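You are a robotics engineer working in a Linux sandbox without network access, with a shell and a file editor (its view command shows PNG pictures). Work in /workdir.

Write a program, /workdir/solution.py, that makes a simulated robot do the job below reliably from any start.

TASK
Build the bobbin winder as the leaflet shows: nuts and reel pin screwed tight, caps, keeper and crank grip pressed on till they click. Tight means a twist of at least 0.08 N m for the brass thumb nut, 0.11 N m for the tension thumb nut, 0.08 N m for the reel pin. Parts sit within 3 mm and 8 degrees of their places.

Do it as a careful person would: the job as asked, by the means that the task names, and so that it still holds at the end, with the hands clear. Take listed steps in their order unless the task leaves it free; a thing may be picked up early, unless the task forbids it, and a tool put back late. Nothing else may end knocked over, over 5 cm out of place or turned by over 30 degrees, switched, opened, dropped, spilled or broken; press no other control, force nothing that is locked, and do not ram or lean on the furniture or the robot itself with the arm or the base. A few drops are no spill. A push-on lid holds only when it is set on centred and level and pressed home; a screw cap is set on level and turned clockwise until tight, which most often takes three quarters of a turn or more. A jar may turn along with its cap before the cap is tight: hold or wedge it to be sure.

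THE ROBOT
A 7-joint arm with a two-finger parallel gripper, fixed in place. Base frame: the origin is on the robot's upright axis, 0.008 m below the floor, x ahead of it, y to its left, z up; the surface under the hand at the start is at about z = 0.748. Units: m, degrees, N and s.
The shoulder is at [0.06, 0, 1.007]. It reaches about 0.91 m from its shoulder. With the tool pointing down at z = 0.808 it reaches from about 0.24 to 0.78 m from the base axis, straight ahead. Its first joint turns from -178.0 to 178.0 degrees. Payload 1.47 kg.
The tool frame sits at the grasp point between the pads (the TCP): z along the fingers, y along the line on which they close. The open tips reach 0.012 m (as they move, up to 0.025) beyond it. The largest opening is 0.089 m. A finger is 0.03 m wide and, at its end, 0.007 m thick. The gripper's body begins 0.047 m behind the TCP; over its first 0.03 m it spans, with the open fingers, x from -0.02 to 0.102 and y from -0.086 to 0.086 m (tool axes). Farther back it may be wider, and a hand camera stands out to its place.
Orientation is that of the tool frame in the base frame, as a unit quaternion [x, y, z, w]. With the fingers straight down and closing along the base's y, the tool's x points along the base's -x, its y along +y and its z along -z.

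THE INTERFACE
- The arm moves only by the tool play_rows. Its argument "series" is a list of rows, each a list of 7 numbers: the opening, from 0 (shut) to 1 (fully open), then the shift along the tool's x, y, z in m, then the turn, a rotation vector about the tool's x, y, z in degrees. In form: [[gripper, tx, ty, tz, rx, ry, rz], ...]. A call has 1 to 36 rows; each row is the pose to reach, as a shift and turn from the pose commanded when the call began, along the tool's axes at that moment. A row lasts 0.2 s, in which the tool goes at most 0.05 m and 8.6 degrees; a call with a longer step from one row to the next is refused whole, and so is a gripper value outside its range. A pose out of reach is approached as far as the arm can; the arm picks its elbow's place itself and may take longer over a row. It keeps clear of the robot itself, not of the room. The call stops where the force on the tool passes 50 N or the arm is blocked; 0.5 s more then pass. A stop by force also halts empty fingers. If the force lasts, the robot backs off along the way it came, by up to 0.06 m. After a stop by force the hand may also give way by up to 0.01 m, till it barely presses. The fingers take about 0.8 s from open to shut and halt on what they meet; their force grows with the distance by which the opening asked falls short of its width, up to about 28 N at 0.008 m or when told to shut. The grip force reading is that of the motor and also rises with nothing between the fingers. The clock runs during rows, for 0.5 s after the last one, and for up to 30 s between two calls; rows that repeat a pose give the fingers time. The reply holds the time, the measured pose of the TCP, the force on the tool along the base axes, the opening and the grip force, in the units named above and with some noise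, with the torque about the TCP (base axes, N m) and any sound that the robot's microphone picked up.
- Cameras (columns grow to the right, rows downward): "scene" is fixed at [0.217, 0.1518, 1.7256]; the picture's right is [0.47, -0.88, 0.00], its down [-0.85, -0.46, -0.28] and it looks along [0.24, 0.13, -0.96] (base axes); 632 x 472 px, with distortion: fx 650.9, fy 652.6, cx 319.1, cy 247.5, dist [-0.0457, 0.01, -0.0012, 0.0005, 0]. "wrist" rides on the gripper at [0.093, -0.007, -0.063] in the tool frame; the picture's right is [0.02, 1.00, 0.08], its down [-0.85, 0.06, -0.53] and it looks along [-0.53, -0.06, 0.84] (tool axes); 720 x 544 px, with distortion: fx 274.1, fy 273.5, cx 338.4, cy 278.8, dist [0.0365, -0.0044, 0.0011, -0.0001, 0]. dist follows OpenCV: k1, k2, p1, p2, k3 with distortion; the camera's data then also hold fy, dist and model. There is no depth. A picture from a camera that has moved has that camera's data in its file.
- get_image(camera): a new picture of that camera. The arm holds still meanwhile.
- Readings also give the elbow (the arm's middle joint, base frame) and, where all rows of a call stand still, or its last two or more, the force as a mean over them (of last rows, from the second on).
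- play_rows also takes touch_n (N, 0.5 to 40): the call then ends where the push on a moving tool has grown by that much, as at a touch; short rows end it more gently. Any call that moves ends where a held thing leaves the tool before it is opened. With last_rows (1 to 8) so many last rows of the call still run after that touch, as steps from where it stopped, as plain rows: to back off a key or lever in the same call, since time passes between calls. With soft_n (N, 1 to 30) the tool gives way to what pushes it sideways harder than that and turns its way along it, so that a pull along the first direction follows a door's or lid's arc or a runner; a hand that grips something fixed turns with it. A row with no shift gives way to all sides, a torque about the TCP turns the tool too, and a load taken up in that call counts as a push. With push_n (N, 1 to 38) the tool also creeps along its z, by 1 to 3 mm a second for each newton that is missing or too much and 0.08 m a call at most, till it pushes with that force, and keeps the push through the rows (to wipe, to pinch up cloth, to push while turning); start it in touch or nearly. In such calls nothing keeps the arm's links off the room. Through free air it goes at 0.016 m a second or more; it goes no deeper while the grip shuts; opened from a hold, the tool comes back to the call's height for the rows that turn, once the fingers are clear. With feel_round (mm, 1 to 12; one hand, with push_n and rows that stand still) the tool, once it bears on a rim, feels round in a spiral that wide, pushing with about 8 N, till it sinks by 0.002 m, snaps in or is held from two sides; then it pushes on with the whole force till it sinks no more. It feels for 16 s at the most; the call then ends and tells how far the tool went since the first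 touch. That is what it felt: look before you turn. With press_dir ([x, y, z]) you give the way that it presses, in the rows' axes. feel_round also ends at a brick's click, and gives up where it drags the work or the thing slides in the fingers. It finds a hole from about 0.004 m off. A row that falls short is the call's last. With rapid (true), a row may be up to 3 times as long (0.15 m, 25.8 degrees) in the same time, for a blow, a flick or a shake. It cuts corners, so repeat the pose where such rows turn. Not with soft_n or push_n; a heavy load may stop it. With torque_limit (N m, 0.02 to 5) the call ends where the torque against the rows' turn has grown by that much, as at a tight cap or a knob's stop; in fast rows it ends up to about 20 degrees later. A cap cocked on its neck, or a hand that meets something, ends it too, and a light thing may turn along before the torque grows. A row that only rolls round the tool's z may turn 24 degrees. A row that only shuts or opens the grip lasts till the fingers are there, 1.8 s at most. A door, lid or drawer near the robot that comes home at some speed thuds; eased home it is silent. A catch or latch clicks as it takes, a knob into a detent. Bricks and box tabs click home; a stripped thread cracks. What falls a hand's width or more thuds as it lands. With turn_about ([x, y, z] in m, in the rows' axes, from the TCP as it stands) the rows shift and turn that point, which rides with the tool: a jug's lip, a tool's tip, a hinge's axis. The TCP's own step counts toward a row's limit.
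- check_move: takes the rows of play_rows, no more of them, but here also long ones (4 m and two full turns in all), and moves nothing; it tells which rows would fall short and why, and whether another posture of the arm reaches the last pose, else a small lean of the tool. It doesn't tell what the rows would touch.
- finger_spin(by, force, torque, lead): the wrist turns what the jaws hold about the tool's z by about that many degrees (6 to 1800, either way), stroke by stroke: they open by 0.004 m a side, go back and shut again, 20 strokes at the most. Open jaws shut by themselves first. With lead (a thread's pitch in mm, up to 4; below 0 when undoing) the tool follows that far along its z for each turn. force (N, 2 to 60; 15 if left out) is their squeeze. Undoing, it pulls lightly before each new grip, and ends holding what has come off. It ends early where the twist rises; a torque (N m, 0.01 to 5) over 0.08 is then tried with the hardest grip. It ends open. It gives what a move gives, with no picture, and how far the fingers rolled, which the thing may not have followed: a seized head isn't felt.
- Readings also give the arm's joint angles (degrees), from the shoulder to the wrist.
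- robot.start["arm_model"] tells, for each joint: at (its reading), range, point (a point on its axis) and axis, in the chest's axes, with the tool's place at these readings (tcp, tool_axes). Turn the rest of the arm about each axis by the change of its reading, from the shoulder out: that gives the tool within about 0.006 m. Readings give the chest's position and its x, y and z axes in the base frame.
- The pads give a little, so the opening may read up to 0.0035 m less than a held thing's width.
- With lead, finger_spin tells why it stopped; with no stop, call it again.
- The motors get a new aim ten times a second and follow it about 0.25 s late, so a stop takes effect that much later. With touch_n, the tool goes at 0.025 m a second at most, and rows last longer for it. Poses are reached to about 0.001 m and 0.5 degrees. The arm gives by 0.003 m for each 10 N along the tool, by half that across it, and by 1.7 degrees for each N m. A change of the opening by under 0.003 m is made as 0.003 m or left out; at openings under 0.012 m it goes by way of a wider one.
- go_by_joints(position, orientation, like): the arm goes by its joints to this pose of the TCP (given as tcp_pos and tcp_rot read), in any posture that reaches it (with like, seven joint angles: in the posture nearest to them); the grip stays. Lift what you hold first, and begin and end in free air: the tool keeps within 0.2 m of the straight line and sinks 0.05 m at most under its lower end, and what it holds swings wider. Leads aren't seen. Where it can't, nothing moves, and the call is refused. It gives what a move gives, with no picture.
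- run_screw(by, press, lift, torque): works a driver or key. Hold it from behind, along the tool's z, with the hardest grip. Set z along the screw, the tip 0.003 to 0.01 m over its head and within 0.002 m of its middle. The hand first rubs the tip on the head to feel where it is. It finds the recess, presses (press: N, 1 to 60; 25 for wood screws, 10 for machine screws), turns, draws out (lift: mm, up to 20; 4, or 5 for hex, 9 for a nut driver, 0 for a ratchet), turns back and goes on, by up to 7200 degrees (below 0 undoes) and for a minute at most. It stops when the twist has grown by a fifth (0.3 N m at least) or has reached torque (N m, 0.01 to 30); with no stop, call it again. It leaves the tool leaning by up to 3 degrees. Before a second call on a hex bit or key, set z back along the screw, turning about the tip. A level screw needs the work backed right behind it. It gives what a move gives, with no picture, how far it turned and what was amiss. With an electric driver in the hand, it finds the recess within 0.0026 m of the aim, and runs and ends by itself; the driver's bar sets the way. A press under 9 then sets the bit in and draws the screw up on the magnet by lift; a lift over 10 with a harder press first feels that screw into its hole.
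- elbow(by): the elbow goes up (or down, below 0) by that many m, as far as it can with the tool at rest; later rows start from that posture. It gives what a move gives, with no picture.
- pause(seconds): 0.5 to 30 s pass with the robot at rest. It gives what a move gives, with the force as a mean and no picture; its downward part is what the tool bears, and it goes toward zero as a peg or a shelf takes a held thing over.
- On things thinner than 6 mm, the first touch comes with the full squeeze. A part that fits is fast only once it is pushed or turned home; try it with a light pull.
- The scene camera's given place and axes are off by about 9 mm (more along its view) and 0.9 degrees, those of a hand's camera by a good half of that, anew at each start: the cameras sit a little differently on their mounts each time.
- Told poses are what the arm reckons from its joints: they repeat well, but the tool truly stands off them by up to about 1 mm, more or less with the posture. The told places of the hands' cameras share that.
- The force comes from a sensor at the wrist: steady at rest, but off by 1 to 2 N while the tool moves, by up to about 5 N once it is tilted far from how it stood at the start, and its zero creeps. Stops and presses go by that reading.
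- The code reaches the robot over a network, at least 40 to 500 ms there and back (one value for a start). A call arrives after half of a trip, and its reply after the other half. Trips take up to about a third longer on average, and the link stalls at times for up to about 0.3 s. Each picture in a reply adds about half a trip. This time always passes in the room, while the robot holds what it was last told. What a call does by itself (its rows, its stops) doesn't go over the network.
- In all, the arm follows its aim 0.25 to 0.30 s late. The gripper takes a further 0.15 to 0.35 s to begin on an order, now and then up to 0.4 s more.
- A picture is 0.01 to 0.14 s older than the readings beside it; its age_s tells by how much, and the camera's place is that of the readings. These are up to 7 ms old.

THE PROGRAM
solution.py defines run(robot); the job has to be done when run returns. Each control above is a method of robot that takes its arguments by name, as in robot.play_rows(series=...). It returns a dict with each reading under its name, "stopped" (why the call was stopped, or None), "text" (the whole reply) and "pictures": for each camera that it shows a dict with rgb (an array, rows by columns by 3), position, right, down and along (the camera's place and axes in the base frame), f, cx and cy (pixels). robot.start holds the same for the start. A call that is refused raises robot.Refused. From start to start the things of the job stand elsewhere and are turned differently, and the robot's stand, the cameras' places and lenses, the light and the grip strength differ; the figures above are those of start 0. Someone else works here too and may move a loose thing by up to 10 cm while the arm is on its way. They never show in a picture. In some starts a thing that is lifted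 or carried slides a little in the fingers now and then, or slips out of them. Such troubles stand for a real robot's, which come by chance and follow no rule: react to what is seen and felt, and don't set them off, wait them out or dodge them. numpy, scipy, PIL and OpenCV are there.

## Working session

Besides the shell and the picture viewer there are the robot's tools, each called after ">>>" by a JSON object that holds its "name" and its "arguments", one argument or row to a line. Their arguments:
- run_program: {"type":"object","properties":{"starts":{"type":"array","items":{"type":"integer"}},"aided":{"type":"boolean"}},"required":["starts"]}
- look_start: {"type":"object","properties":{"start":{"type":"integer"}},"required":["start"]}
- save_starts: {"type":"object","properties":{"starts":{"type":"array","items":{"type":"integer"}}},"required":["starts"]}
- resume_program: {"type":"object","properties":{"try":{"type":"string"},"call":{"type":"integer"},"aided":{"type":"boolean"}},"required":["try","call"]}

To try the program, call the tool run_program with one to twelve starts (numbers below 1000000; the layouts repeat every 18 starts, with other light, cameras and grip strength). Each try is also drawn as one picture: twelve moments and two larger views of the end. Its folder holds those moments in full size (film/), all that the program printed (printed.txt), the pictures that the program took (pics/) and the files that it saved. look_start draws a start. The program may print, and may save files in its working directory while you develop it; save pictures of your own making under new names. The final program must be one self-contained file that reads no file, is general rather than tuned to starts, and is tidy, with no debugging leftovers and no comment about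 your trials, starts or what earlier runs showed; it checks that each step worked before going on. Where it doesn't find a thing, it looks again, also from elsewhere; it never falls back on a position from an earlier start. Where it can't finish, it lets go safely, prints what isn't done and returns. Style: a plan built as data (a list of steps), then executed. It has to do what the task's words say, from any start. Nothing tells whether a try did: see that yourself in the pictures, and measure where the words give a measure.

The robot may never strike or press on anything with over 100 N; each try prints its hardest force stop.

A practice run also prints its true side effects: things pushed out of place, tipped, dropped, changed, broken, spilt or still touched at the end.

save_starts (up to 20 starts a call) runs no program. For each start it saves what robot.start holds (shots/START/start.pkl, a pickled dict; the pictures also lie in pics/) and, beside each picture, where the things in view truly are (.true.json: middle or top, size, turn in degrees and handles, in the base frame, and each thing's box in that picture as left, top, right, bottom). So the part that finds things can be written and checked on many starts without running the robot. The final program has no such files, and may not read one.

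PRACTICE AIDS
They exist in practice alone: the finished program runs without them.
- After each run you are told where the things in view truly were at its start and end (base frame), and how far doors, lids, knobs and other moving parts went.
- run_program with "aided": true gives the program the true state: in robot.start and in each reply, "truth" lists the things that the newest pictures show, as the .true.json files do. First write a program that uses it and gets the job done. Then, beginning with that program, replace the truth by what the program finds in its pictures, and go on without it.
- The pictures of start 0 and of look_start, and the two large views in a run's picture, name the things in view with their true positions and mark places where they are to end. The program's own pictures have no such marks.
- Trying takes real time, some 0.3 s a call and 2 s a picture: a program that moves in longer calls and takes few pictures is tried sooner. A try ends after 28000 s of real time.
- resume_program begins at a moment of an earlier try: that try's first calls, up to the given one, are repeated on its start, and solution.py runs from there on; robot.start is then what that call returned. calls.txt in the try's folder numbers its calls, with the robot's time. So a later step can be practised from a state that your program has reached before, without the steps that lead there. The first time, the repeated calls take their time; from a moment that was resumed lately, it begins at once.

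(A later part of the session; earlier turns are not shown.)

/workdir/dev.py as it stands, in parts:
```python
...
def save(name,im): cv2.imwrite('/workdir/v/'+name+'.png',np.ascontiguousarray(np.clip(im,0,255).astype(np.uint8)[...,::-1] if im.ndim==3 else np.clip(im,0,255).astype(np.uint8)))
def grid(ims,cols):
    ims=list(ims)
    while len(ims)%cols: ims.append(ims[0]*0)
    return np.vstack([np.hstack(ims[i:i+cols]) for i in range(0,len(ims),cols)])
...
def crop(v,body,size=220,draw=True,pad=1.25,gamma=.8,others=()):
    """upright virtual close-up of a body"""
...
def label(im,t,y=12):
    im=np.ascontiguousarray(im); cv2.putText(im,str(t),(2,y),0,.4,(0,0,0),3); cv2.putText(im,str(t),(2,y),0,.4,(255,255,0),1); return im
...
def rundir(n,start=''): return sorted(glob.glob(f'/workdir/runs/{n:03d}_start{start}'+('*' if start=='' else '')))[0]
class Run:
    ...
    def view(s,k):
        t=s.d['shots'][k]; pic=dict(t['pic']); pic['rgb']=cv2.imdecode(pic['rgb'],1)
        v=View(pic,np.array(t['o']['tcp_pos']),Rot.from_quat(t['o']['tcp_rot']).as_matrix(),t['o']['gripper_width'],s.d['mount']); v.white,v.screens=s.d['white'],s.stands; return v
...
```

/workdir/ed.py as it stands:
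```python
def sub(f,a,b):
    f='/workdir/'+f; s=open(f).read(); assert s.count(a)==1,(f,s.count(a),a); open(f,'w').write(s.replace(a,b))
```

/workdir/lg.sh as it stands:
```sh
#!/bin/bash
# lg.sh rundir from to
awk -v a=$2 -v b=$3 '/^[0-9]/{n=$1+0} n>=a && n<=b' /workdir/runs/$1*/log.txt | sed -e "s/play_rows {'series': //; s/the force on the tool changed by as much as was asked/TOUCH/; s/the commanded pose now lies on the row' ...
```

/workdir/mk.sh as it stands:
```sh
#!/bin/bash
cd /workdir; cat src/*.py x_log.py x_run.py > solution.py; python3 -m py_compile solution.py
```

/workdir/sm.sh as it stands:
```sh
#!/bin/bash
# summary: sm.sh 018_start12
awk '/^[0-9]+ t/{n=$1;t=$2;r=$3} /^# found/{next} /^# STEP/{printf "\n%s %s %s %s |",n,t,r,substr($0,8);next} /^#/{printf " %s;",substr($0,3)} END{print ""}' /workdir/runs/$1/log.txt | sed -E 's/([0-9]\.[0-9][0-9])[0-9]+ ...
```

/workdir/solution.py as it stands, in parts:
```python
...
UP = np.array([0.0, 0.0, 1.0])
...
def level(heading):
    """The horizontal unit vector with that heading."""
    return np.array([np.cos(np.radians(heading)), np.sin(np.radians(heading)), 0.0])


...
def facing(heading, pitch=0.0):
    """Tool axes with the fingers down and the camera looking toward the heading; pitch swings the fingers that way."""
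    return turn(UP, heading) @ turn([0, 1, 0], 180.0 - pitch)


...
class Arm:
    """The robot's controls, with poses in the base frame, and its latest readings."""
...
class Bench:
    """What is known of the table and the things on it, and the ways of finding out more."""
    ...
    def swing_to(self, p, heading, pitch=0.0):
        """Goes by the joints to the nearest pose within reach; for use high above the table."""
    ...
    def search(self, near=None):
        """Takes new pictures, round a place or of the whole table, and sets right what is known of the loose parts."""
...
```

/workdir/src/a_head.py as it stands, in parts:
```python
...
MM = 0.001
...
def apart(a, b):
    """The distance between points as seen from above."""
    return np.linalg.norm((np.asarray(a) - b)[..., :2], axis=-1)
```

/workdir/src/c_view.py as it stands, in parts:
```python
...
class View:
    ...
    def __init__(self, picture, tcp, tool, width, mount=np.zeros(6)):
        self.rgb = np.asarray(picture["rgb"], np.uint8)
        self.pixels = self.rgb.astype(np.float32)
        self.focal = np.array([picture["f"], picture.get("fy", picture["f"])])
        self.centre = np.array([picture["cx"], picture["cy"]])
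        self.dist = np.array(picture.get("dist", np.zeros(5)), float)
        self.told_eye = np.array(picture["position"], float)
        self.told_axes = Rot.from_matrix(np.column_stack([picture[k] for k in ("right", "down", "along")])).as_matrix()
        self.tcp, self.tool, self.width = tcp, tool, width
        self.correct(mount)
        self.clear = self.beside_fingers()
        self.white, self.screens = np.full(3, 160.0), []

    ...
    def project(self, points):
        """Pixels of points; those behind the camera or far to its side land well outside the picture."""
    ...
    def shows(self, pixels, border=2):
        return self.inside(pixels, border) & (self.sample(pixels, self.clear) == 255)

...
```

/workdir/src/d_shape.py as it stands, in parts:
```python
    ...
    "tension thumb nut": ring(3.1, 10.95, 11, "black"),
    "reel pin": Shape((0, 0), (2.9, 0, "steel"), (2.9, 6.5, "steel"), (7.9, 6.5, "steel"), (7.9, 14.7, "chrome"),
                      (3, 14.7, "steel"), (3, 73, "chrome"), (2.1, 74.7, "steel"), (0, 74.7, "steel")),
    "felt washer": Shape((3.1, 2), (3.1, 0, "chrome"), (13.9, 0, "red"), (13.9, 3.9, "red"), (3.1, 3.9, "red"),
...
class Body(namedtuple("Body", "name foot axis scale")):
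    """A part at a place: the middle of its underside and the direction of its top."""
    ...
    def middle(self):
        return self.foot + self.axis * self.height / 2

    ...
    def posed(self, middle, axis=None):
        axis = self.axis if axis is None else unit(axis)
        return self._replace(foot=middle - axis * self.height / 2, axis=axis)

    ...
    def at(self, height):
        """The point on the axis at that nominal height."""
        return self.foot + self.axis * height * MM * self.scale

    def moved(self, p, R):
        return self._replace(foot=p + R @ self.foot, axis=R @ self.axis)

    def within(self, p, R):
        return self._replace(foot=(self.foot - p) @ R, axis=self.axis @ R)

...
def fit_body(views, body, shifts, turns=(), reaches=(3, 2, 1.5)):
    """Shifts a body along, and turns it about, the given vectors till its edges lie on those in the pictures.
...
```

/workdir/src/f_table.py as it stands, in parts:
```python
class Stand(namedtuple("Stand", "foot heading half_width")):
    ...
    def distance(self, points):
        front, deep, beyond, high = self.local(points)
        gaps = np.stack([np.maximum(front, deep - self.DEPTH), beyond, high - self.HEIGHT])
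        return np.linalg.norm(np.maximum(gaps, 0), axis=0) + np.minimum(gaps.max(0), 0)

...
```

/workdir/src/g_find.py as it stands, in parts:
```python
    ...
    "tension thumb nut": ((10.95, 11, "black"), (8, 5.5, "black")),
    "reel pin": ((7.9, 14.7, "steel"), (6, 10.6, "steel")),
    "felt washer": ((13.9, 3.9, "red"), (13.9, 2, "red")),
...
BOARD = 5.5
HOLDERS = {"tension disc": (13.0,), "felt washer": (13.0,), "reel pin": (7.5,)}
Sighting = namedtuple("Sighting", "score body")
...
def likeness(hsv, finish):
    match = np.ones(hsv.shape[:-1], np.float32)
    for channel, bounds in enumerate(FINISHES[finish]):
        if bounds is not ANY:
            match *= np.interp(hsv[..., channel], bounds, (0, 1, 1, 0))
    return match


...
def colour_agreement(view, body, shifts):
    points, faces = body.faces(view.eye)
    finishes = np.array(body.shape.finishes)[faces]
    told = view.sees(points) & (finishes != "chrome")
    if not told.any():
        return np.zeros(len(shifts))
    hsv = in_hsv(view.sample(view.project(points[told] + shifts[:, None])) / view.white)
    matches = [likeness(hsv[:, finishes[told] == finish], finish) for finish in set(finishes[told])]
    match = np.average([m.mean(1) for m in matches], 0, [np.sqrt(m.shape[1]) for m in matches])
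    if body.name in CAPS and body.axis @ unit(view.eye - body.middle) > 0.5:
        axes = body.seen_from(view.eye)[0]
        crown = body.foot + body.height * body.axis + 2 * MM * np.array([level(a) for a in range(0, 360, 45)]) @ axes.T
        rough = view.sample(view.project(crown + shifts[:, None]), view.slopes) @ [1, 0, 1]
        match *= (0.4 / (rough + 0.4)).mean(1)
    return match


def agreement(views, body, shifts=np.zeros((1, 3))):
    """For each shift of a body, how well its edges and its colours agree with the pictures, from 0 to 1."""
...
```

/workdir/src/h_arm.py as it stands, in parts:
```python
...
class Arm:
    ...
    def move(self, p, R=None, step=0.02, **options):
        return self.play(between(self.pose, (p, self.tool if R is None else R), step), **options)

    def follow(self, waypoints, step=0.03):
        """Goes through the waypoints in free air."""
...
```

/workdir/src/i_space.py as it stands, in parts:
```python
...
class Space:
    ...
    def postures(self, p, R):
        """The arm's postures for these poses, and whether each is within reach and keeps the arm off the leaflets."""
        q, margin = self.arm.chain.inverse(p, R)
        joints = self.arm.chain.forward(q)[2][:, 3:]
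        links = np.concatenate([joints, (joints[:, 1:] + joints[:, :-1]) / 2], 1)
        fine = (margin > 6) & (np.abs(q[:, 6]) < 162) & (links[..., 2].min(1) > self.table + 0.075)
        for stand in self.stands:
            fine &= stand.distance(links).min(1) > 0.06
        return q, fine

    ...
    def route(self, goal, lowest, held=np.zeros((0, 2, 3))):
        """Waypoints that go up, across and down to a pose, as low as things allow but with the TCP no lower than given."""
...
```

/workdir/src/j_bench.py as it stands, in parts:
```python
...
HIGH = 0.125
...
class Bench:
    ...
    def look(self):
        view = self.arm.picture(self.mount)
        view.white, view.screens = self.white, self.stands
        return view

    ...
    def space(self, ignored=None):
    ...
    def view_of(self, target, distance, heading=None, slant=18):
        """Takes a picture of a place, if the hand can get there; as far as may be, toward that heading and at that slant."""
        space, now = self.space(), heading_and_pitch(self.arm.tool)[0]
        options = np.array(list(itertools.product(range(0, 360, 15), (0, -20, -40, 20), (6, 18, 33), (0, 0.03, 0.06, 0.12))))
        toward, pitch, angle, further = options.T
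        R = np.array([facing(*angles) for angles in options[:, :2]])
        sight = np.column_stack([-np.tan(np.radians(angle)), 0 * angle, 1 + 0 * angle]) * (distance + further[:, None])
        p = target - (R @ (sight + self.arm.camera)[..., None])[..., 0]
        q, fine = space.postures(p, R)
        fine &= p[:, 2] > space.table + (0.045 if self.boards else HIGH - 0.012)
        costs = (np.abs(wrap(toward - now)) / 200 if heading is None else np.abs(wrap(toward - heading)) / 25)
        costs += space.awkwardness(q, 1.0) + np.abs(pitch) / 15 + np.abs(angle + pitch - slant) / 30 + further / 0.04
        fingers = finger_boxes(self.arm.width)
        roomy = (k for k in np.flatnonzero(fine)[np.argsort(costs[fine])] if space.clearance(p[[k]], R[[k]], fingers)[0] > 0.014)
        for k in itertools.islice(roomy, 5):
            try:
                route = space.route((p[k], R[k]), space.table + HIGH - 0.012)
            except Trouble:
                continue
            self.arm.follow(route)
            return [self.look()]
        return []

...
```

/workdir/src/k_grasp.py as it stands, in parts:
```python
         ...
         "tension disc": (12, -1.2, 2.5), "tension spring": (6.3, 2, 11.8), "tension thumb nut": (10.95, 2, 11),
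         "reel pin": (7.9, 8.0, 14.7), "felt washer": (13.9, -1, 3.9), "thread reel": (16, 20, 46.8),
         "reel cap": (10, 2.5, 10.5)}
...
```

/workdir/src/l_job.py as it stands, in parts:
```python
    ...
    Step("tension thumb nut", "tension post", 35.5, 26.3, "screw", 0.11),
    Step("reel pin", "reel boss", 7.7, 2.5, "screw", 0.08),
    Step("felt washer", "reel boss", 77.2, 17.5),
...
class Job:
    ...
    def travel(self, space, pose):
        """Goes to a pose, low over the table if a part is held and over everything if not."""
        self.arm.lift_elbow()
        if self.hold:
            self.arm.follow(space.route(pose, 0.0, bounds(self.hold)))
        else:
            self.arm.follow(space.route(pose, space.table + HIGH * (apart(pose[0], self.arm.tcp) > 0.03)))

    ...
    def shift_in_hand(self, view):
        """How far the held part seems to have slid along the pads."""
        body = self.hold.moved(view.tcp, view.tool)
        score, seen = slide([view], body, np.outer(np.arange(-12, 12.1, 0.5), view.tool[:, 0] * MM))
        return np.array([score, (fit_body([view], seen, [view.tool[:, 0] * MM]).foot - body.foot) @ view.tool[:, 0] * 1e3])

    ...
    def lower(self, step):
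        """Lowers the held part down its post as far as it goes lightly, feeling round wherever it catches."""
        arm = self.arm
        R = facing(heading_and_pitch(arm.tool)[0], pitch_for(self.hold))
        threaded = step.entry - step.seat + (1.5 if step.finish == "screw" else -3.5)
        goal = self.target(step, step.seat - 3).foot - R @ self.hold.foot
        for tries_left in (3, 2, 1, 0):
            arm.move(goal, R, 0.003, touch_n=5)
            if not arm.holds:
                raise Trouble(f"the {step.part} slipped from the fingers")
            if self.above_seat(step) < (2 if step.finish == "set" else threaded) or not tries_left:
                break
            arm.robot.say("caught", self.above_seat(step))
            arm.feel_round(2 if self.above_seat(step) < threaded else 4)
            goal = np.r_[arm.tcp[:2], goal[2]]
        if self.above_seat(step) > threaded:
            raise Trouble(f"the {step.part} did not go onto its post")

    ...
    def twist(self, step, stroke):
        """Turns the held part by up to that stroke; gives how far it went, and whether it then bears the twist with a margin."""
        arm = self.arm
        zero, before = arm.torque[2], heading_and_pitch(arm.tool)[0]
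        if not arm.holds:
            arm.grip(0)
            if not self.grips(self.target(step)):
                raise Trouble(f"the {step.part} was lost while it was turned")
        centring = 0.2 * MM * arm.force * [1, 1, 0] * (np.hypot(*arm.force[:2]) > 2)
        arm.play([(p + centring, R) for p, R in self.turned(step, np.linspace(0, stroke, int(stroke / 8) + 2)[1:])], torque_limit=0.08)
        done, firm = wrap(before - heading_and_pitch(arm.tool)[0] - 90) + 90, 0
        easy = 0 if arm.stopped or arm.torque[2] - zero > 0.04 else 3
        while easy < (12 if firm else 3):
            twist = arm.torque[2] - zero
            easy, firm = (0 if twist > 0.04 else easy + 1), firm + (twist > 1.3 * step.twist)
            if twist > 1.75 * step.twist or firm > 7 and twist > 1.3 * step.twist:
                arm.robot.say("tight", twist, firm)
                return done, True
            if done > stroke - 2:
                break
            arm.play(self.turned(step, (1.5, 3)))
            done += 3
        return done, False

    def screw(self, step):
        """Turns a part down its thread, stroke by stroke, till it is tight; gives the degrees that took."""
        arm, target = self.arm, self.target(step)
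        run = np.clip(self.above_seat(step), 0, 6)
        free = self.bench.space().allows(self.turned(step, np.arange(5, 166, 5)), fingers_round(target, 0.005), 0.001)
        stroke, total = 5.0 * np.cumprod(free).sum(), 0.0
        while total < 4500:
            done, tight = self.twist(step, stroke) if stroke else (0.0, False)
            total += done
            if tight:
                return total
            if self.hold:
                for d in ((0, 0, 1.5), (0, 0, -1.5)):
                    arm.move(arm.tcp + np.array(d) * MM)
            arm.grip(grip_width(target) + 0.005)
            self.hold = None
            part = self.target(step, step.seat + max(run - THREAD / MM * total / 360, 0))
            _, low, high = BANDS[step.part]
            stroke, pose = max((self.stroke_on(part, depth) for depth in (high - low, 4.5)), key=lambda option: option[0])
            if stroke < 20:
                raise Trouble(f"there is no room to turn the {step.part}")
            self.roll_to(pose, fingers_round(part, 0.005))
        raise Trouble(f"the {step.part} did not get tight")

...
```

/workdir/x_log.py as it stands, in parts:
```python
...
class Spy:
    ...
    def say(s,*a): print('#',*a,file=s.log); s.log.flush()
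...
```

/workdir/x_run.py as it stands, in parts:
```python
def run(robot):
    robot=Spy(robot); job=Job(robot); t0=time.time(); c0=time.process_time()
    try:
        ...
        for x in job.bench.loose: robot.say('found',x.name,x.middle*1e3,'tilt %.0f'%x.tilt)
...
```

View /workdir/runs/018_start12/film.png

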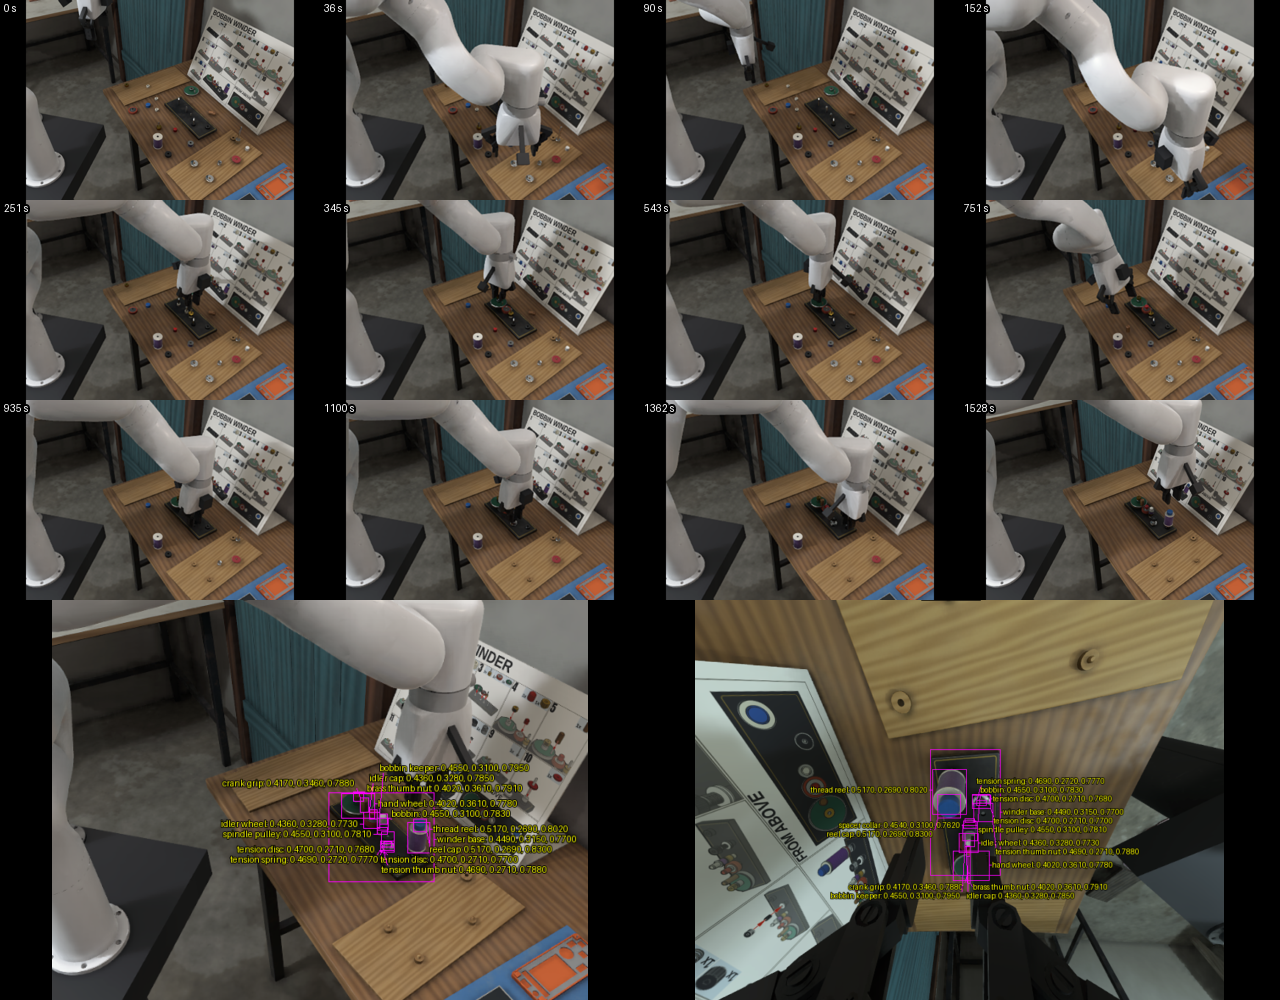

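```bash
cd /workdir && ./lg.sh 018_start12 462 467 420; ./lg.sh 018_start12 570 584 420 | cut -c1-330; ./lg.sh 018_start12 640 651 170
```

```text
462 t913 r1023 (13,[.0,.2106,-.0037,-.0227,-.1151,-.071,-26.0563])} [.469,.2714,.8295] F [-.1,-.4,.2] T [.05,-.03,.01] w .0224 28.7 
463 PIC 89
# inhand [.44 .34]
464 t915 r1026 (3,[.0,-.0007,.0007,.008,-.0633,-.0761,.0499]),'touch_n': 5} [.4704,.2718,.8214] F [.0,-.1,.0] T [-.01,-.02,.0] w .0224 28.0 
465 t917 r1031 (11,[.0,.0,-.0005,.0316,-.1062,-.1824,.0002]),'touch_n': 5} [.47,.2711,.8056] F [-.2,-.4,.3] T [.07,-.03,.0] w .0224 28.0  stopped in row 7: TOUCH; 
# caught 13.858294714249118
466 t935 r1126 (3,[.0,.0,.0,.0,.0,.0,.0]),'push_n': 8,'feel_round': 2,'press_dir': [.0007500337515188183,.0018540834337545191,.999997999909996]} [.4703,.2716,.7932] F [-5.9,-2.9,10.0] T [-.01,.0,.04] w .0219 27.3 mean force: [-2.83,.0,7.85]  the tool went since the first touch: [.0001,.0001,-.0004]
467 t936 r1131 (1,[.0,-.0,-.0,-.0048,.0,.0,.0])} [.4704,.2715,.7935] F [-1.9,-.7,-.4] T [.01,.03,-.01] w .0219 27.4 
570 t1207 r1708 (11,[.0,-.1043,.0287,-.0022,-.1936,-.3155,-66.2747])} [.5251,.2732,.813] F [.3,-.2,-.4] T [.03,.01,-.02] w .0149 27.6 
571 PIC 98
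# inhand [.37 .55]
572 t1208 r1710 (3,[.0,.0002,-.0,.0081,.034,.4971,.2038]),'touch_n': 5} [.526,.2731,.8049] F [.1,-.3,-.5] T [.03,-.02,-.02] w .0149 28.0 
573 t1210 r1715 (5,[.0,-.0006,-.0006,.0134,.2492,.0768,.0004]),'touch_n': 5} [.5257,.2731,.8011] F [.4,-.3,.4] T [.04,-.04,-.02] w .0149 27.9  stopped in row 4: TOUCH; 
# caught 7.165396056686581
574 t1218 r1749 (3,[.0,.0,.0,.0,.0,.0,.0]),'push_n': 8,'feel_round': 4,'press_dir': [-.0052568540058267315,.004934924186527338,.9999740056667649]} [.5234,.2693,.8006] F [.8,.3,-.5] T [.05,-.04,-.02] w .0149 27.6 mean force: [-1.16,-.71,7.33]  the tool went since the first touch: [-.0026,-.0036,.0] stopped in row 3: it sank and b
575 t1219 r1752 (1,[.0,.0,.0,.0,.0,.0,.0])} [.5234,.2693,.8006] F [.4,-.5,.3] T [.08,.01,-.02] w .0149 28.2 mean force: [.39,-.26,.28] 
576 t1220 r1757 (4,[.0,-.0002,.0001,.0091,-.7181,-1.3248,.1108]),'touch_n': 5} [.5235,.2694,.8005] F [.5,.1,.2] T [-.01,.0,-.01] w .0149 28.0  stopped in row 3: TOUCH; 
# left 6.388671116140141
577 t1226 r1783 (20,[.0,-.0114,-.003,.0002,-3.2803,1.778,154.9551]),'torque_limit': .08} [.5113,.2624,.8002] F [-3.6,-7.9,3.9] T [-.12,.11,-.03] w .0149 28.2 
578 t1227 r1787 (1,[.0,.0001,-.0,-.0015,.0,.0,.0])} [.5113,.2623,.8002] F [-2.1,-6.4,1.4] T [-.1,.09,-.03] w .0149 27.9 
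579 t1228 r1792 (1,[.0,-.0001,.0,.0015,.0,.0,.0])} [.5113,.2623,.8002] F [-3.2,-6.8,3.5] T [-.13,.09,-.02] w .0149 28.0 
580 t1230 r1796 (2,[.2235,.0,.0,.0,.0,.0,.0])} [.5113,.2623,.8002] F [.2,-.5,.4] T [.08,.0,-.02] w .0197 .1 mean force: [.31,-.57,.36] 
581 t1232 r1798 elbow {'by': .2} [.5116,.2629,.7997] F [.1,-.2,.2] T [.03,-.03,-.03] w .0197 .1 out of reach,approached as far as the arm can: row 1
582 t1237 r1811 (23,[.2235,-.0088,-.0004,.0002,2.0318,-1.4407,-164.4847])} [.5182,.2734,.8001] F [1.8,-1.5,-.3] T [-.02,-.04,-.01] w .02 1.7 
583 t1238 r1814 (1,[.2235,-.0029,.0027,.0008,.0741,.1441,.0565])} [.5167,.2704,.7989] F [.4,-.1,.0] T [.01,.02,-.02] w .0197 .1 
584 t1240 r1818 (2,[.0,.0,.0,.0,.0,.0,.0])} [.5176,.2691,.7992] F [1.6,-2.0,.0] T [-.03,-.06,-.04] w .0149 28.1 mean force: [1.04,-1.01,.08] 
640 t1410 r2192 elbow {'by': .2} [.5173,.269,.795] F [.1,-.5,-.4] T [.07,.0,-.01] w .0197 .0 out of reach,approached as far as the arm can: row 1
641 t1415 r2194 (23,[.2235,-.0005,.0002,.0005,.2722,.7865,-164.9975])} [.5174,.27,.7943] F [.2,-.3,-.3] T [.03,.01,-.02] w .0197 .0 
642 t1417 r2197 (2,[.0,.0,.0,.0,.0,.0,.0])} [.5177,.2697,.7943] F [.8,-1.4,-.3] T [.03,-.02,-.01] w .0151 28.1 mean force: [.52,-.86,-.31] 
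643 t1422 r2216 (21,[.0,.0,-.0,.0005,.8289,-.429,164.9974]),'torque_limit': .08} [.5171,.2687,.7939] F [-1.5,-3.7,1.1] T [-.07,.0,.04] w .0151 28.4 
644 t1423 r2218 (2,[.2235,.0,.0,.0,.0,.0,.0])} [.5174,.2702,.7939] F [-.1,-.5,.0] T [.06,-.02,-.02] w .0197 .1 mean force: [-.28,-1.41,.14] 
645 t1425 r2220 elbow {'by': .2} [.5174,.2702,.794] F [.0,-.4,-.3] T [.05,-.01,-.01] w .0197 .0 out of reach,approached as far as the arm can: row 1
646 t1430 r2222 (23,[.2235,.0005,-.0005,-.0001,-.1525,.4755,-164.9997])} [.5179,.2693,.7942] F [.2,.1,-.2] T [-.02,.01,-.02] w .0197 .1 
647 t1432 r2226 (2,[.0,.0,.0,.0,.0,.0,.0])} [.5177,.2695,.7942] F [-.2,.9,-.3] T [-.02,.04,-.03] w .0149 27.3 mean force: [-.18,.49,-.16] 
648 t1433 r2230 (21,[.0,-.0,-.0,.0005,-.6286,-.2005,164.9987]),'torque_limit': .08} [.5177,.2695,.7941] F [-.4,.1,.0] T [.07,.0,-.11] w .0149 27.6  stopped in row 3: the 
649 t1434 r2234 (2,[.0,-.0,-.0,.0,-.0102,-.0087,3.0])} [.5177,.2695,.7941] F [.3,-.3,.1] T [.03,.02,.1] w .0149 28.1 
650 t1435 r2237 (2,[.0,-.0,-.0,.0,-.0104,-.0085,3.0])} [.5177,.2695,.7941] F [.1,-.3,-.3] T [.06,.0,.12] w .0149 28.0 
651 t1436 r2241 (2,[.0,-.0,-.0,.0,-.0106,-.0082,3.0])} [.5177,.2694,.7941] F [-.3,.0,-.4] T [-.01,-.05,.13] w .0149 27.9 
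# tight .15 3
```

```bash
cd /workdir && cat > x_exp2.py <<'E'
def run(robot):
    import re
    arm=Arm(robot); b=Bench(arm)
    c=np.array([.06,0,0])
    first=True
    for brg in (0,60):
      for h in (-140,-90,-45,0,45,90,140):
        b.swing_to(c+.42*level(brg)+.98*UP,brg+h)
        out=[]
        for z,pitch in ((.775,0),(.85,0),(.95,0),(.775,-20),(.85,20)):
            R=facing(brg+h,pitch); rows=[]
            for r in (.42,.03):
                p=c+r*level(brg)+z*UP
                rows.append([1,*((p-arm.tcp)@arm.tool),*Rot.from_matrix(arm.tool.T@R).as_rotvec(degrees=True)])
            t=robot.check_move(series=np.array(rows).tolist())['text']
            if first: print(t); first=False
            m=re.search(r'short by ([0-9.]+) m',t)
            out.append('%.3f%s'%(.03+float(m.group(1)) if m else 0,'B' if 'body' in t else 'J'))
        print(brg,h,*out)
E
cat src/*.py x_exp2.py > solution.py
```

```text
(no output)
```

>>> {"name": "run_program", "arguments": {
  "starts": [14],
  "aided": true
}}

```text
start 14: the program ran to its end; ended at 82 s after 84 calls; force stops 0; side effects: none; picture: runs/019_start14/film.png
truly, at the start (base frame, m): winder base middle [0.442, -0.176, 0.758], turned -85.0 degrees; spacer collar middle [0.26, 0.09, 0.742], turned 9.0 degrees; spacer collar middle [0.296, -0.172, 0.736], turned -12.0 degrees; spacer collar middle [0.37, 0.096, 0.742], turned -4.0 degrees; hand wheel middle [0.513, 0.079, 0.751], turned -46.0 degrees; idler wheel middle [0.301, -0.038, 0.745], turned 176.0 degrees; spindle pulley middle [0.239, -0.184, 0.749], turned 38.0 degrees; bobbin middle [0.326, -0.214, 0.738], turned -79.0 degrees; tension disc middle [0.345, -0.358, 0.747], turned 99.0 degrees; tension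 disc middle [0.35, -0.429, 0.747], turned 84.0 degrees; tension spring middle [0.555, -0.408, 0.744], turned -2.0 degrees; felt washer middle [0.471, -0.417, 0.748], turned -90.0 degrees; thread reel middle [0.321, -0.294, 0.756], turned 120.0 degrees; brass thumb nut middle [0.362, -0.171, 0.738], turned 94.0 degrees; crank grip middle [0.352, -0.112, 0.739], turned 55.0 degrees; idler cap middle [0.264, -0.094, 0.738], turned -126.0 degrees
truly, at the end (base frame, m): winder base middle [0.442, -0.176, 0.758], turned -85.0 degrees; spacer collar middle [0.26, 0.09, 0.742], turned 9.0 degrees; spacer collar middle [0.296, -0.172, 0.736], turned -12.0 degrees; spacer collar middle [0.37, 0.096, 0.742], turned -4.0 degrees; hand wheel middle [0.513, 0.079, 0.751], turned -46.0 degrees; idler wheel middle [0.301, -0.038, 0.745], turned 176.0 degrees; spindle pulley middle [0.239, -0.184, 0.749], turned 38.0 degrees; bobbin middle [0.326, -0.214, 0.738], turned -79.0 degrees; tension disc middle [0.345, -0.358, 0.747], turned 99.0 degrees; tension disc middle [0.35, -0.429, 0.747], turned 84.0 degrees; tension spring middle [0.555, -0.408, 0.744], turned -2.0 degrees; felt washer middle [0.471, -0.417, 0.748], turned -90.0 degrees; thread reel middle [0.321, -0.294, 0.756], turned 120.0 degrees; brass thumb nut middle [0.362, -0.171, 0.738], turned 94.0 degrees; crank grip middle [0.352, -0.112, 0.739], turned 55.0 degrees; idler cap middle [0.264, -0.094, 0.738], turned -126.0 degrees
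would fall short: row 2 (row 2: the arm would meet the robot's body; short by 0.158 m and 0.0 degrees; no clear posture reaches the last pose from here)
0 -140 0.188B 0.129J 0.123B 0.226J 0.114B
0 -90 0.188B 0.155B 0.157B 0.164B 0.152B
0 -45 0.188B 0.129J 0.140B 0.132B 0.190J
0 0 0.185B 0.176B 0.179B 0.140B 0.246J
0 45 0.188J 0.140J 0.128B 0.132B 0.202J
0 90 0.188B 0.156B 0.157B 0.170B 0.153B
0 140 0.188B 0.129J 0.115B 0.236J 0.117B
60 -140 0.185B 0.129J 0.123B 0.227J 0.105B
60 -90 0.188B 0.155B 0.157B 0.164B 0.152B
60 -45 0.185B 0.132J 0.140B 0.132B 0.190J
60 0 0.187B 0.176B 0.179B 0.131B 0.246J
60 45 0.188J 0.141J 0.128B 0.124J 0.202J
60 90 0.188B 0.155B 0.157B 0.170B 0.150B
60 140 0.176J 0.129J 0.117B 0.234J 0.109B
```

```bash
cd /workdir && ./mk.sh; cat > t15.py <<'E'
from dev import *
for s in (12,3,14):
    r=Run(18,s); last=None
    tb=[x for t in r.d['shots'] for x in t['truth'] if x['name']=='winder base'][0]['foot_top_z'][0]
    print(s,'table',r.base.table,tb,r.base.scale)
    for t in r.d['shots']:
        for x in t['truth']:
            if x['name']=='reel pin':
                k=(x['centre'],x['foot_top_z'],x['tilt'])
                if k!=last: print(t['n'],k)
                last=k
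E
python3 t15.py; grep -h "found reel pin\|found pin" runs/018_start*/log.txt; grep -h "^574" runs/018_start12/log.txt | cut -c380-; ls runs/018_start14/film
```

```text
12 table 0.7456546832827758 0.745 0.9397543035668898
3 table 0.736204364505109 0.736 1.0204015517704585
14 table 0.7322093178508036 0.732 1.0410341849386637
# found reel pin [616.73 234.26 787.8 ] tilt 0
# found pin holder [603.04 246.58 754.35] tilt 0
# found reel pin [766.44 159.48 781.97] tilt 0
# found pin holder [747.76 182.53 745.64] tilt 0
nce the first touch: [-0.0026, -0.0036, 0.0] stopped in row 3: it sank and bears again, or is held from two sides; the commanded pose is now the measured one
00_0s.png
01_6s.png
02_20s.png
03_29s.png
04_35s.png
05_48s.png
06_61s.png
07_78s.png
08_83s.png
09_90s.png
10_106s.png
11_111s.png
```

View /workdir/runs/018_start14/film/11_111s.png

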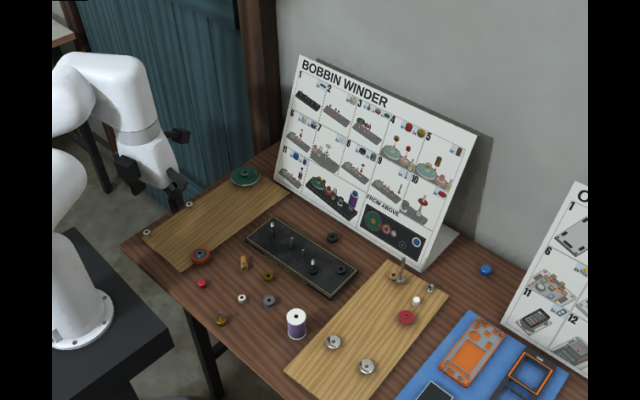

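```bash
cd /workdir && cat > t15.py <<'E'
from dev import *
ims=[]
for s,mid in ((12,[616.73,234.26,787.8]),(3,[766.44,159.48,781.97])):
    r=Run(18,s); b=Body('reel pin',0*UP,UP,r.base.scale).posed(np.array(mid)*MM)
    n0=566 if s==12 else 528
    vs=[r.view(k) for k in range(r.n) if r.d['shots'][k]['n']<n0 and k>60]
    low=Body('reel boss',b.at(4),UP,b.scale*1.2)
    vs=[v for v in vs if v.shows(v.project(b.foot[None]),25)[0]]
    vs.sort(key=lambda v:-apart(v.eye,b.foot)/np.linalg.norm(v.eye-b.foot)**2)
    for v in vs[:3]:
        im=crop(v,low,300,False); 
        im2=crop(v,low._replace(scale=low.scale),300,True,others=[b]); m=(im2==(255,0,255)).all(2); im[m]=(255,0,255); ims.append(im)
save('a',grid(ims,3))
E
python3 t15.py
```

```text
(no output)
```

View /workdir/v/a.png

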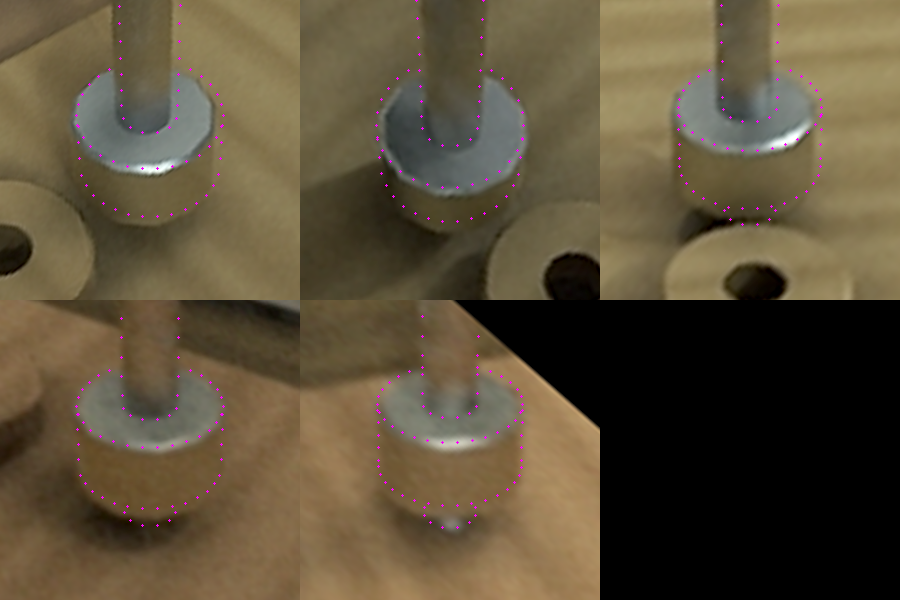

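```bash
cd /workdir && python3 - <<'E'
from ed import sub
sub('src/d_shape.py','''(7.9, 14.7, "chrome"),
                      (3, 14.7, "steel"), (3, 73, "chrome"), (2.1, 74.7, "steel"), (0, 74.7, "steel")),''','''(7.9, 16.4, "chrome"),
                      (3, 16.4, "steel"), (3, 74.7, "chrome"), (2.1, 76.4, "steel"), (0, 76.4, "steel")),''')
sub('src/g_find.py','((7.9, 14.7, "steel"), (6, 10.6, "steel"))','((7.9, 16.4, "steel"), (6, 11.5, "steel"))')
sub('src/g_find.py','"reel pin": (7.5,)}','"reel pin": ()}')
sub('src/k_grasp.py','(7.9, 8.0, 14.7)','(7.9, 8.0, 16.4)')
sub('src/l_job.py','"reel boss", 7.7, 2.5,','"reel boss", 7.7, 1.2,')
sub('src/l_job.py','(1.5 if step.finish == "screw" else -3.5)','(4 if step.finish == "screw" else -3.5)')
sub('src/l_job.py','''            if self.hold:
                for d in ((0, 0, 1.5), (0, 0, -1.5)):
                    arm.move(arm.tcp + np.array(d) * MM)
''','')
sub('src/l_job.py','''firm + (twist > 1.3 * step.twist)
            if twist > 1.75 * step.twist or firm > 7 and twist > 1.3 * step.twist:''','''firm + (twist > 1.4 * step.twist)
            if twist > 1.9 * step.twist or firm > 7 and twist > 1.4 * step.twist:''')
sub('src/l_job.py','''            if tight:
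''','''            if tight:
                arm.robot.say("total", total)
''')
sub('src/i_space.py','''        for stand in self.stands:
            fine &= stand.distance(links)''','''        for back, least in ((0.13, 0.195), (0.25, 0.175)):
            fine &= apart(p - back * R[:, :, 2], self.arm.chain.points[0]) > least
        for stand in self.stands:
            fine &= stand.distance(links)''')
sub('src/j_bench.py','''                route = space.route((p[k], R[k]), space.table + HIGH - 0.012)
            except Trouble:
                continue
            self.arm.follow(route)
            return [self.look()]''','''                self.arm.follow(space.route((p[k], R[k]), space.table + HIGH - 0.012))
                return [self.look()]
            except Trouble:
                continue''')
E
grep -ho "heard[^;]\{0,20\}" runs/018*/log.txt | cut -c1-12 | sort | uniq -c
cat > t16.py <<'E'
from dev import *
import re
def inhand(run,s):
    r=Run(run,s); L=open(rundir(run,s)+'/log.txt').read().split('\n'); out=[]
    for i,l in enumerate(L):
        m=re.match(r'# take ([a-z ]+) [0-9.]+ \[.*\] hold \[(.*?)\] \[(.*)\]',l)
        if m: name=m.group(1); foot=np.array(m.group(2).split(),float)*MM; pitch=float(m.group(3).split()[1])
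        if l.startswith('# inhand'):
            k=int(L[i-1].split()[2]); v=r.view(k); out.append((v,Body(name,foot,UP@facing(0,pitch),r.base.scale),k,r))
    return out
if __name__=='__main__':
    ims=[]
    for v,h,k,r in inhand(18,12):
        b=h.moved(v.tcp,v.tool); c=v.project(b.middle[None])[0].astype(int)
        im=cv2.resize(v.rgb[c[1]-45:c[1]+45,c[0]-40:c[0]+40],None,fx=2.2,fy=2.2,interpolation=cv2.INTER_CUBIC); ims.append(label((255*(im/255.)**.7).astype(np.uint8),h.name))
    save('a',grid(ims,7))
E
python3 t16.py
```

```text
      8 heard: snap
```

View /workdir/v/a.png

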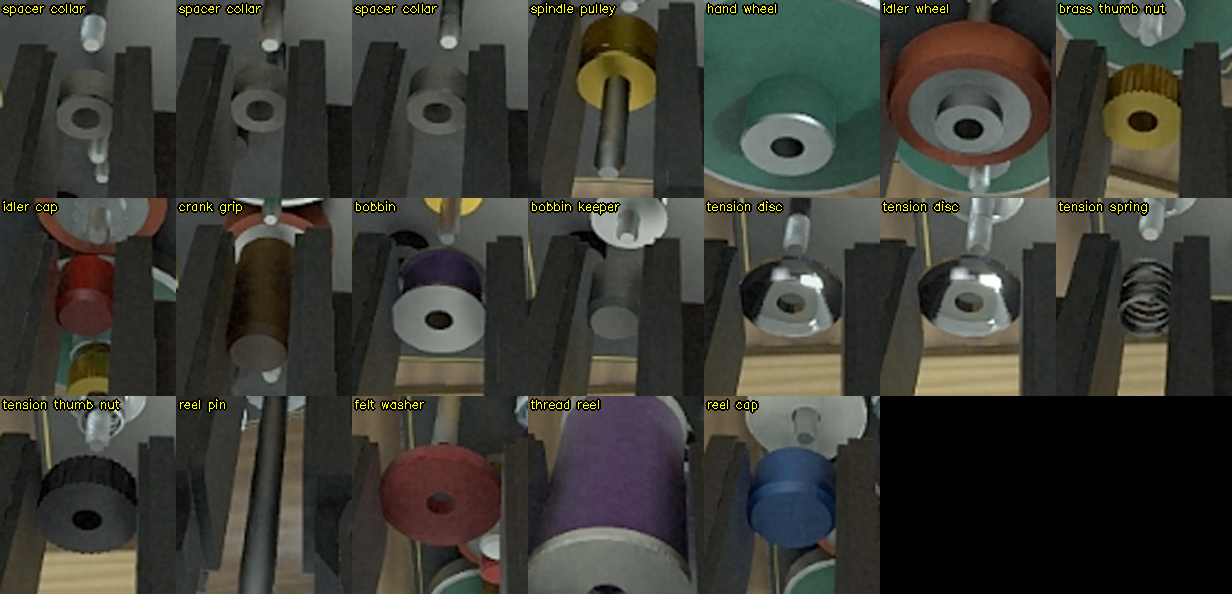

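```bash
cd /workdir && python3 - <<'E'
from ed import sub
sub('src/c_view.py','self.white, self.screens = np.full(3, 160.0), []','self.white, self.shade, self.screens = np.full(3, 160.0), 1.0, []')
sub('src/g_find.py','''    matches = [likeness(hsv[:, finishes[told] == finish], finish)''','''    hsv[:, ~np.isin(finishes[told], ("black", "bore")), 2] /= view.shade
    matches = [likeness(hsv[:, finishes[told] == finish], finish)''')
sub('src/l_job.py','''        body = self.hold.moved(view.tcp, view.tool)
''','''        body, view.shade = self.hold.moved(view.tcp, view.tool), 0.25
''')
E
cat > t17.py <<'E'
from t16 import *
for s in (12,3):
  for v,h,k,r in inhand(18,s):
    b=h.moved(v.tcp,v.tool); v.shade=.25
    xs=np.arange(-12,12.1,.5); sc=agreement([v],b,np.outer(xs,v.tool[:,0]*MM)); i=sc.argmax()
    seen=b._replace(foot=b.foot+xs[i]*MM*v.tool[:,0])
    f=fit_body([v],seen,[v.tool[:,0]*MM*3,v.tool[:,1]*MM,v.tool[:,2]*MM*3],[v.tool[:,1]*.2]).within(v.tcp,v.tool)
    print('%-18s %.2f %5.1f  rival %.2f'%(h.name,sc[i],xs[i],sc[abs(xs-xs[i])>2.5].max()),(f.middle-h.middle)*1e3,'%.1f'%np.degrees(f.axis[0]-h.axis[0]))
E
python3 t17.py
```

```text
spacer collar      0.44  -1.0  rival 0.10 [-0.85 -0.51  0.1 ] -2.6
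spacer collar      0.27   0.5  rival 0.08 [ 0.44 -1.04  0.45] -3.3
spacer collar      0.31   1.0  rival 0.10 [ 0.33 -0.84  0.47] -1.9
spindle pulley     0.50   0.5  rival 0.12 [-0.51 -0.56  0.66] -0.9
hand wheel         0.67  -1.0  rival 0.17 [-0.46 -0.22 -0.41] 0.2
idler wheel        0.73  -0.5  rival 0.23 [ 0.08  0.14 -0.39] 0.2
brass thumb nut    0.42  -1.0  rival 0.23 [-0.98 -0.34  0.58] 1.6
idler cap          0.47   0.0  rival 0.09 [-0.34 -0.59  0.9 ] 1.7
crank grip         0.08  -0.5  rival 0.01 [-0.5  -0.15 -0.48] -1.5
bobbin             0.60   0.0  rival 0.11 [-0.13 -0.43 -0.  ] -0.2
bobbin keeper      0.18   0.0  rival 0.05 [ 0.3  -0.06 -0.12] -1.1
tension disc       0.55  -0.5  rival 0.17 [-0.55 -0.42  0.5 ] 2.7
tension disc       0.60   0.5  rival 0.24 [ 0.14 -0.02  0.28] 2.9
tension spring     0.40  -1.0  rival 0.33 [-1.13  0.35  0.06] 1.6
tension thumb nut  0.46  -1.0  rival 0.23 [-0.9  -0.16 -0.26] 0.3
reel pin           0.69   2.0  rival 0.20 [ 2.5   0.01 -0.37] 0.8
felt washer        0.43   0.0  rival 0.10 [-0.51 -0.36  0.75] -0.6
thread reel        0.70  -0.5  rival 0.33 [-0.13 -0.08 -0.15] -1.0
reel cap           0.44  -0.5  rival 0.07 [-1.21 -0.38  0.67] 0.6
spacer collar      0.25   0.0  rival 0.07 [-0.59  0.51  0.69] -2.3
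spacer collar      0.37  -0.5  rival 0.15 [-0.63  0.29  0.05] -2.8
spacer collar      0.20  -0.5  rival 0.13 [-0.36  0.51  0.33] -2.9
spindle pulley     0.44   0.0  rival 0.13 [-1.23  0.24  0.77] -0.7
hand wheel         0.61  -0.5  rival 0.18 [-0.04  0.25 -0.25] 0.1
idler wheel        0.68  -1.0  rival 0.19 [ 0.17  0.25 -0.84] -0.5
brass thumb nut    0.34  -0.5  rival 0.17 [-0.75  0.17  0.59] -0.1
idler cap          0.31  -2.0  rival 0.20 [-0.14  0.39 -1.02] 2.1
crank grip         0.34   0.0  rival 0.04 [ 0.38 -0.1  -0.18] -2.1
bobbin             0.60  -0.5  rival 0.10 [-0.6   0.4  -0.07] 0.7
bobbin keeper      0.35  -0.5  rival 0.17 [-0.68 -0.05  0.4 ] 1.7
tension disc       0.43   0.0  rival 0.06 [-0.67  0.41  0.63] 1.0
tension disc       0.45   1.0  rival 0.07 [0.32 0.42 0.74] 0.7
tension spring     0.32   0.5  rival 0.19 [-0.74 -0.23  1.08] 1.0
tension thumb nut  0.39   0.5  rival 0.20 [ 1.02  0.45 -0.23] -1.2
reel pin           0.82   1.5  rival 0.34 [-2.06  0.47  2.79] -0.1
felt washer        0.40  -0.5  rival 0.11 [-0.57 -0.16  0.38] -0.7
thread reel        0.72   0.0  rival 0.34 [0.39 0.12 0.12] -0.9
reel cap           0.47  -0.5  rival 0.06 [-0.73  0.33  0.1 ] -2.6
```

```bash
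cd /workdir && ./mk.sh
```

```text
(no output)
```

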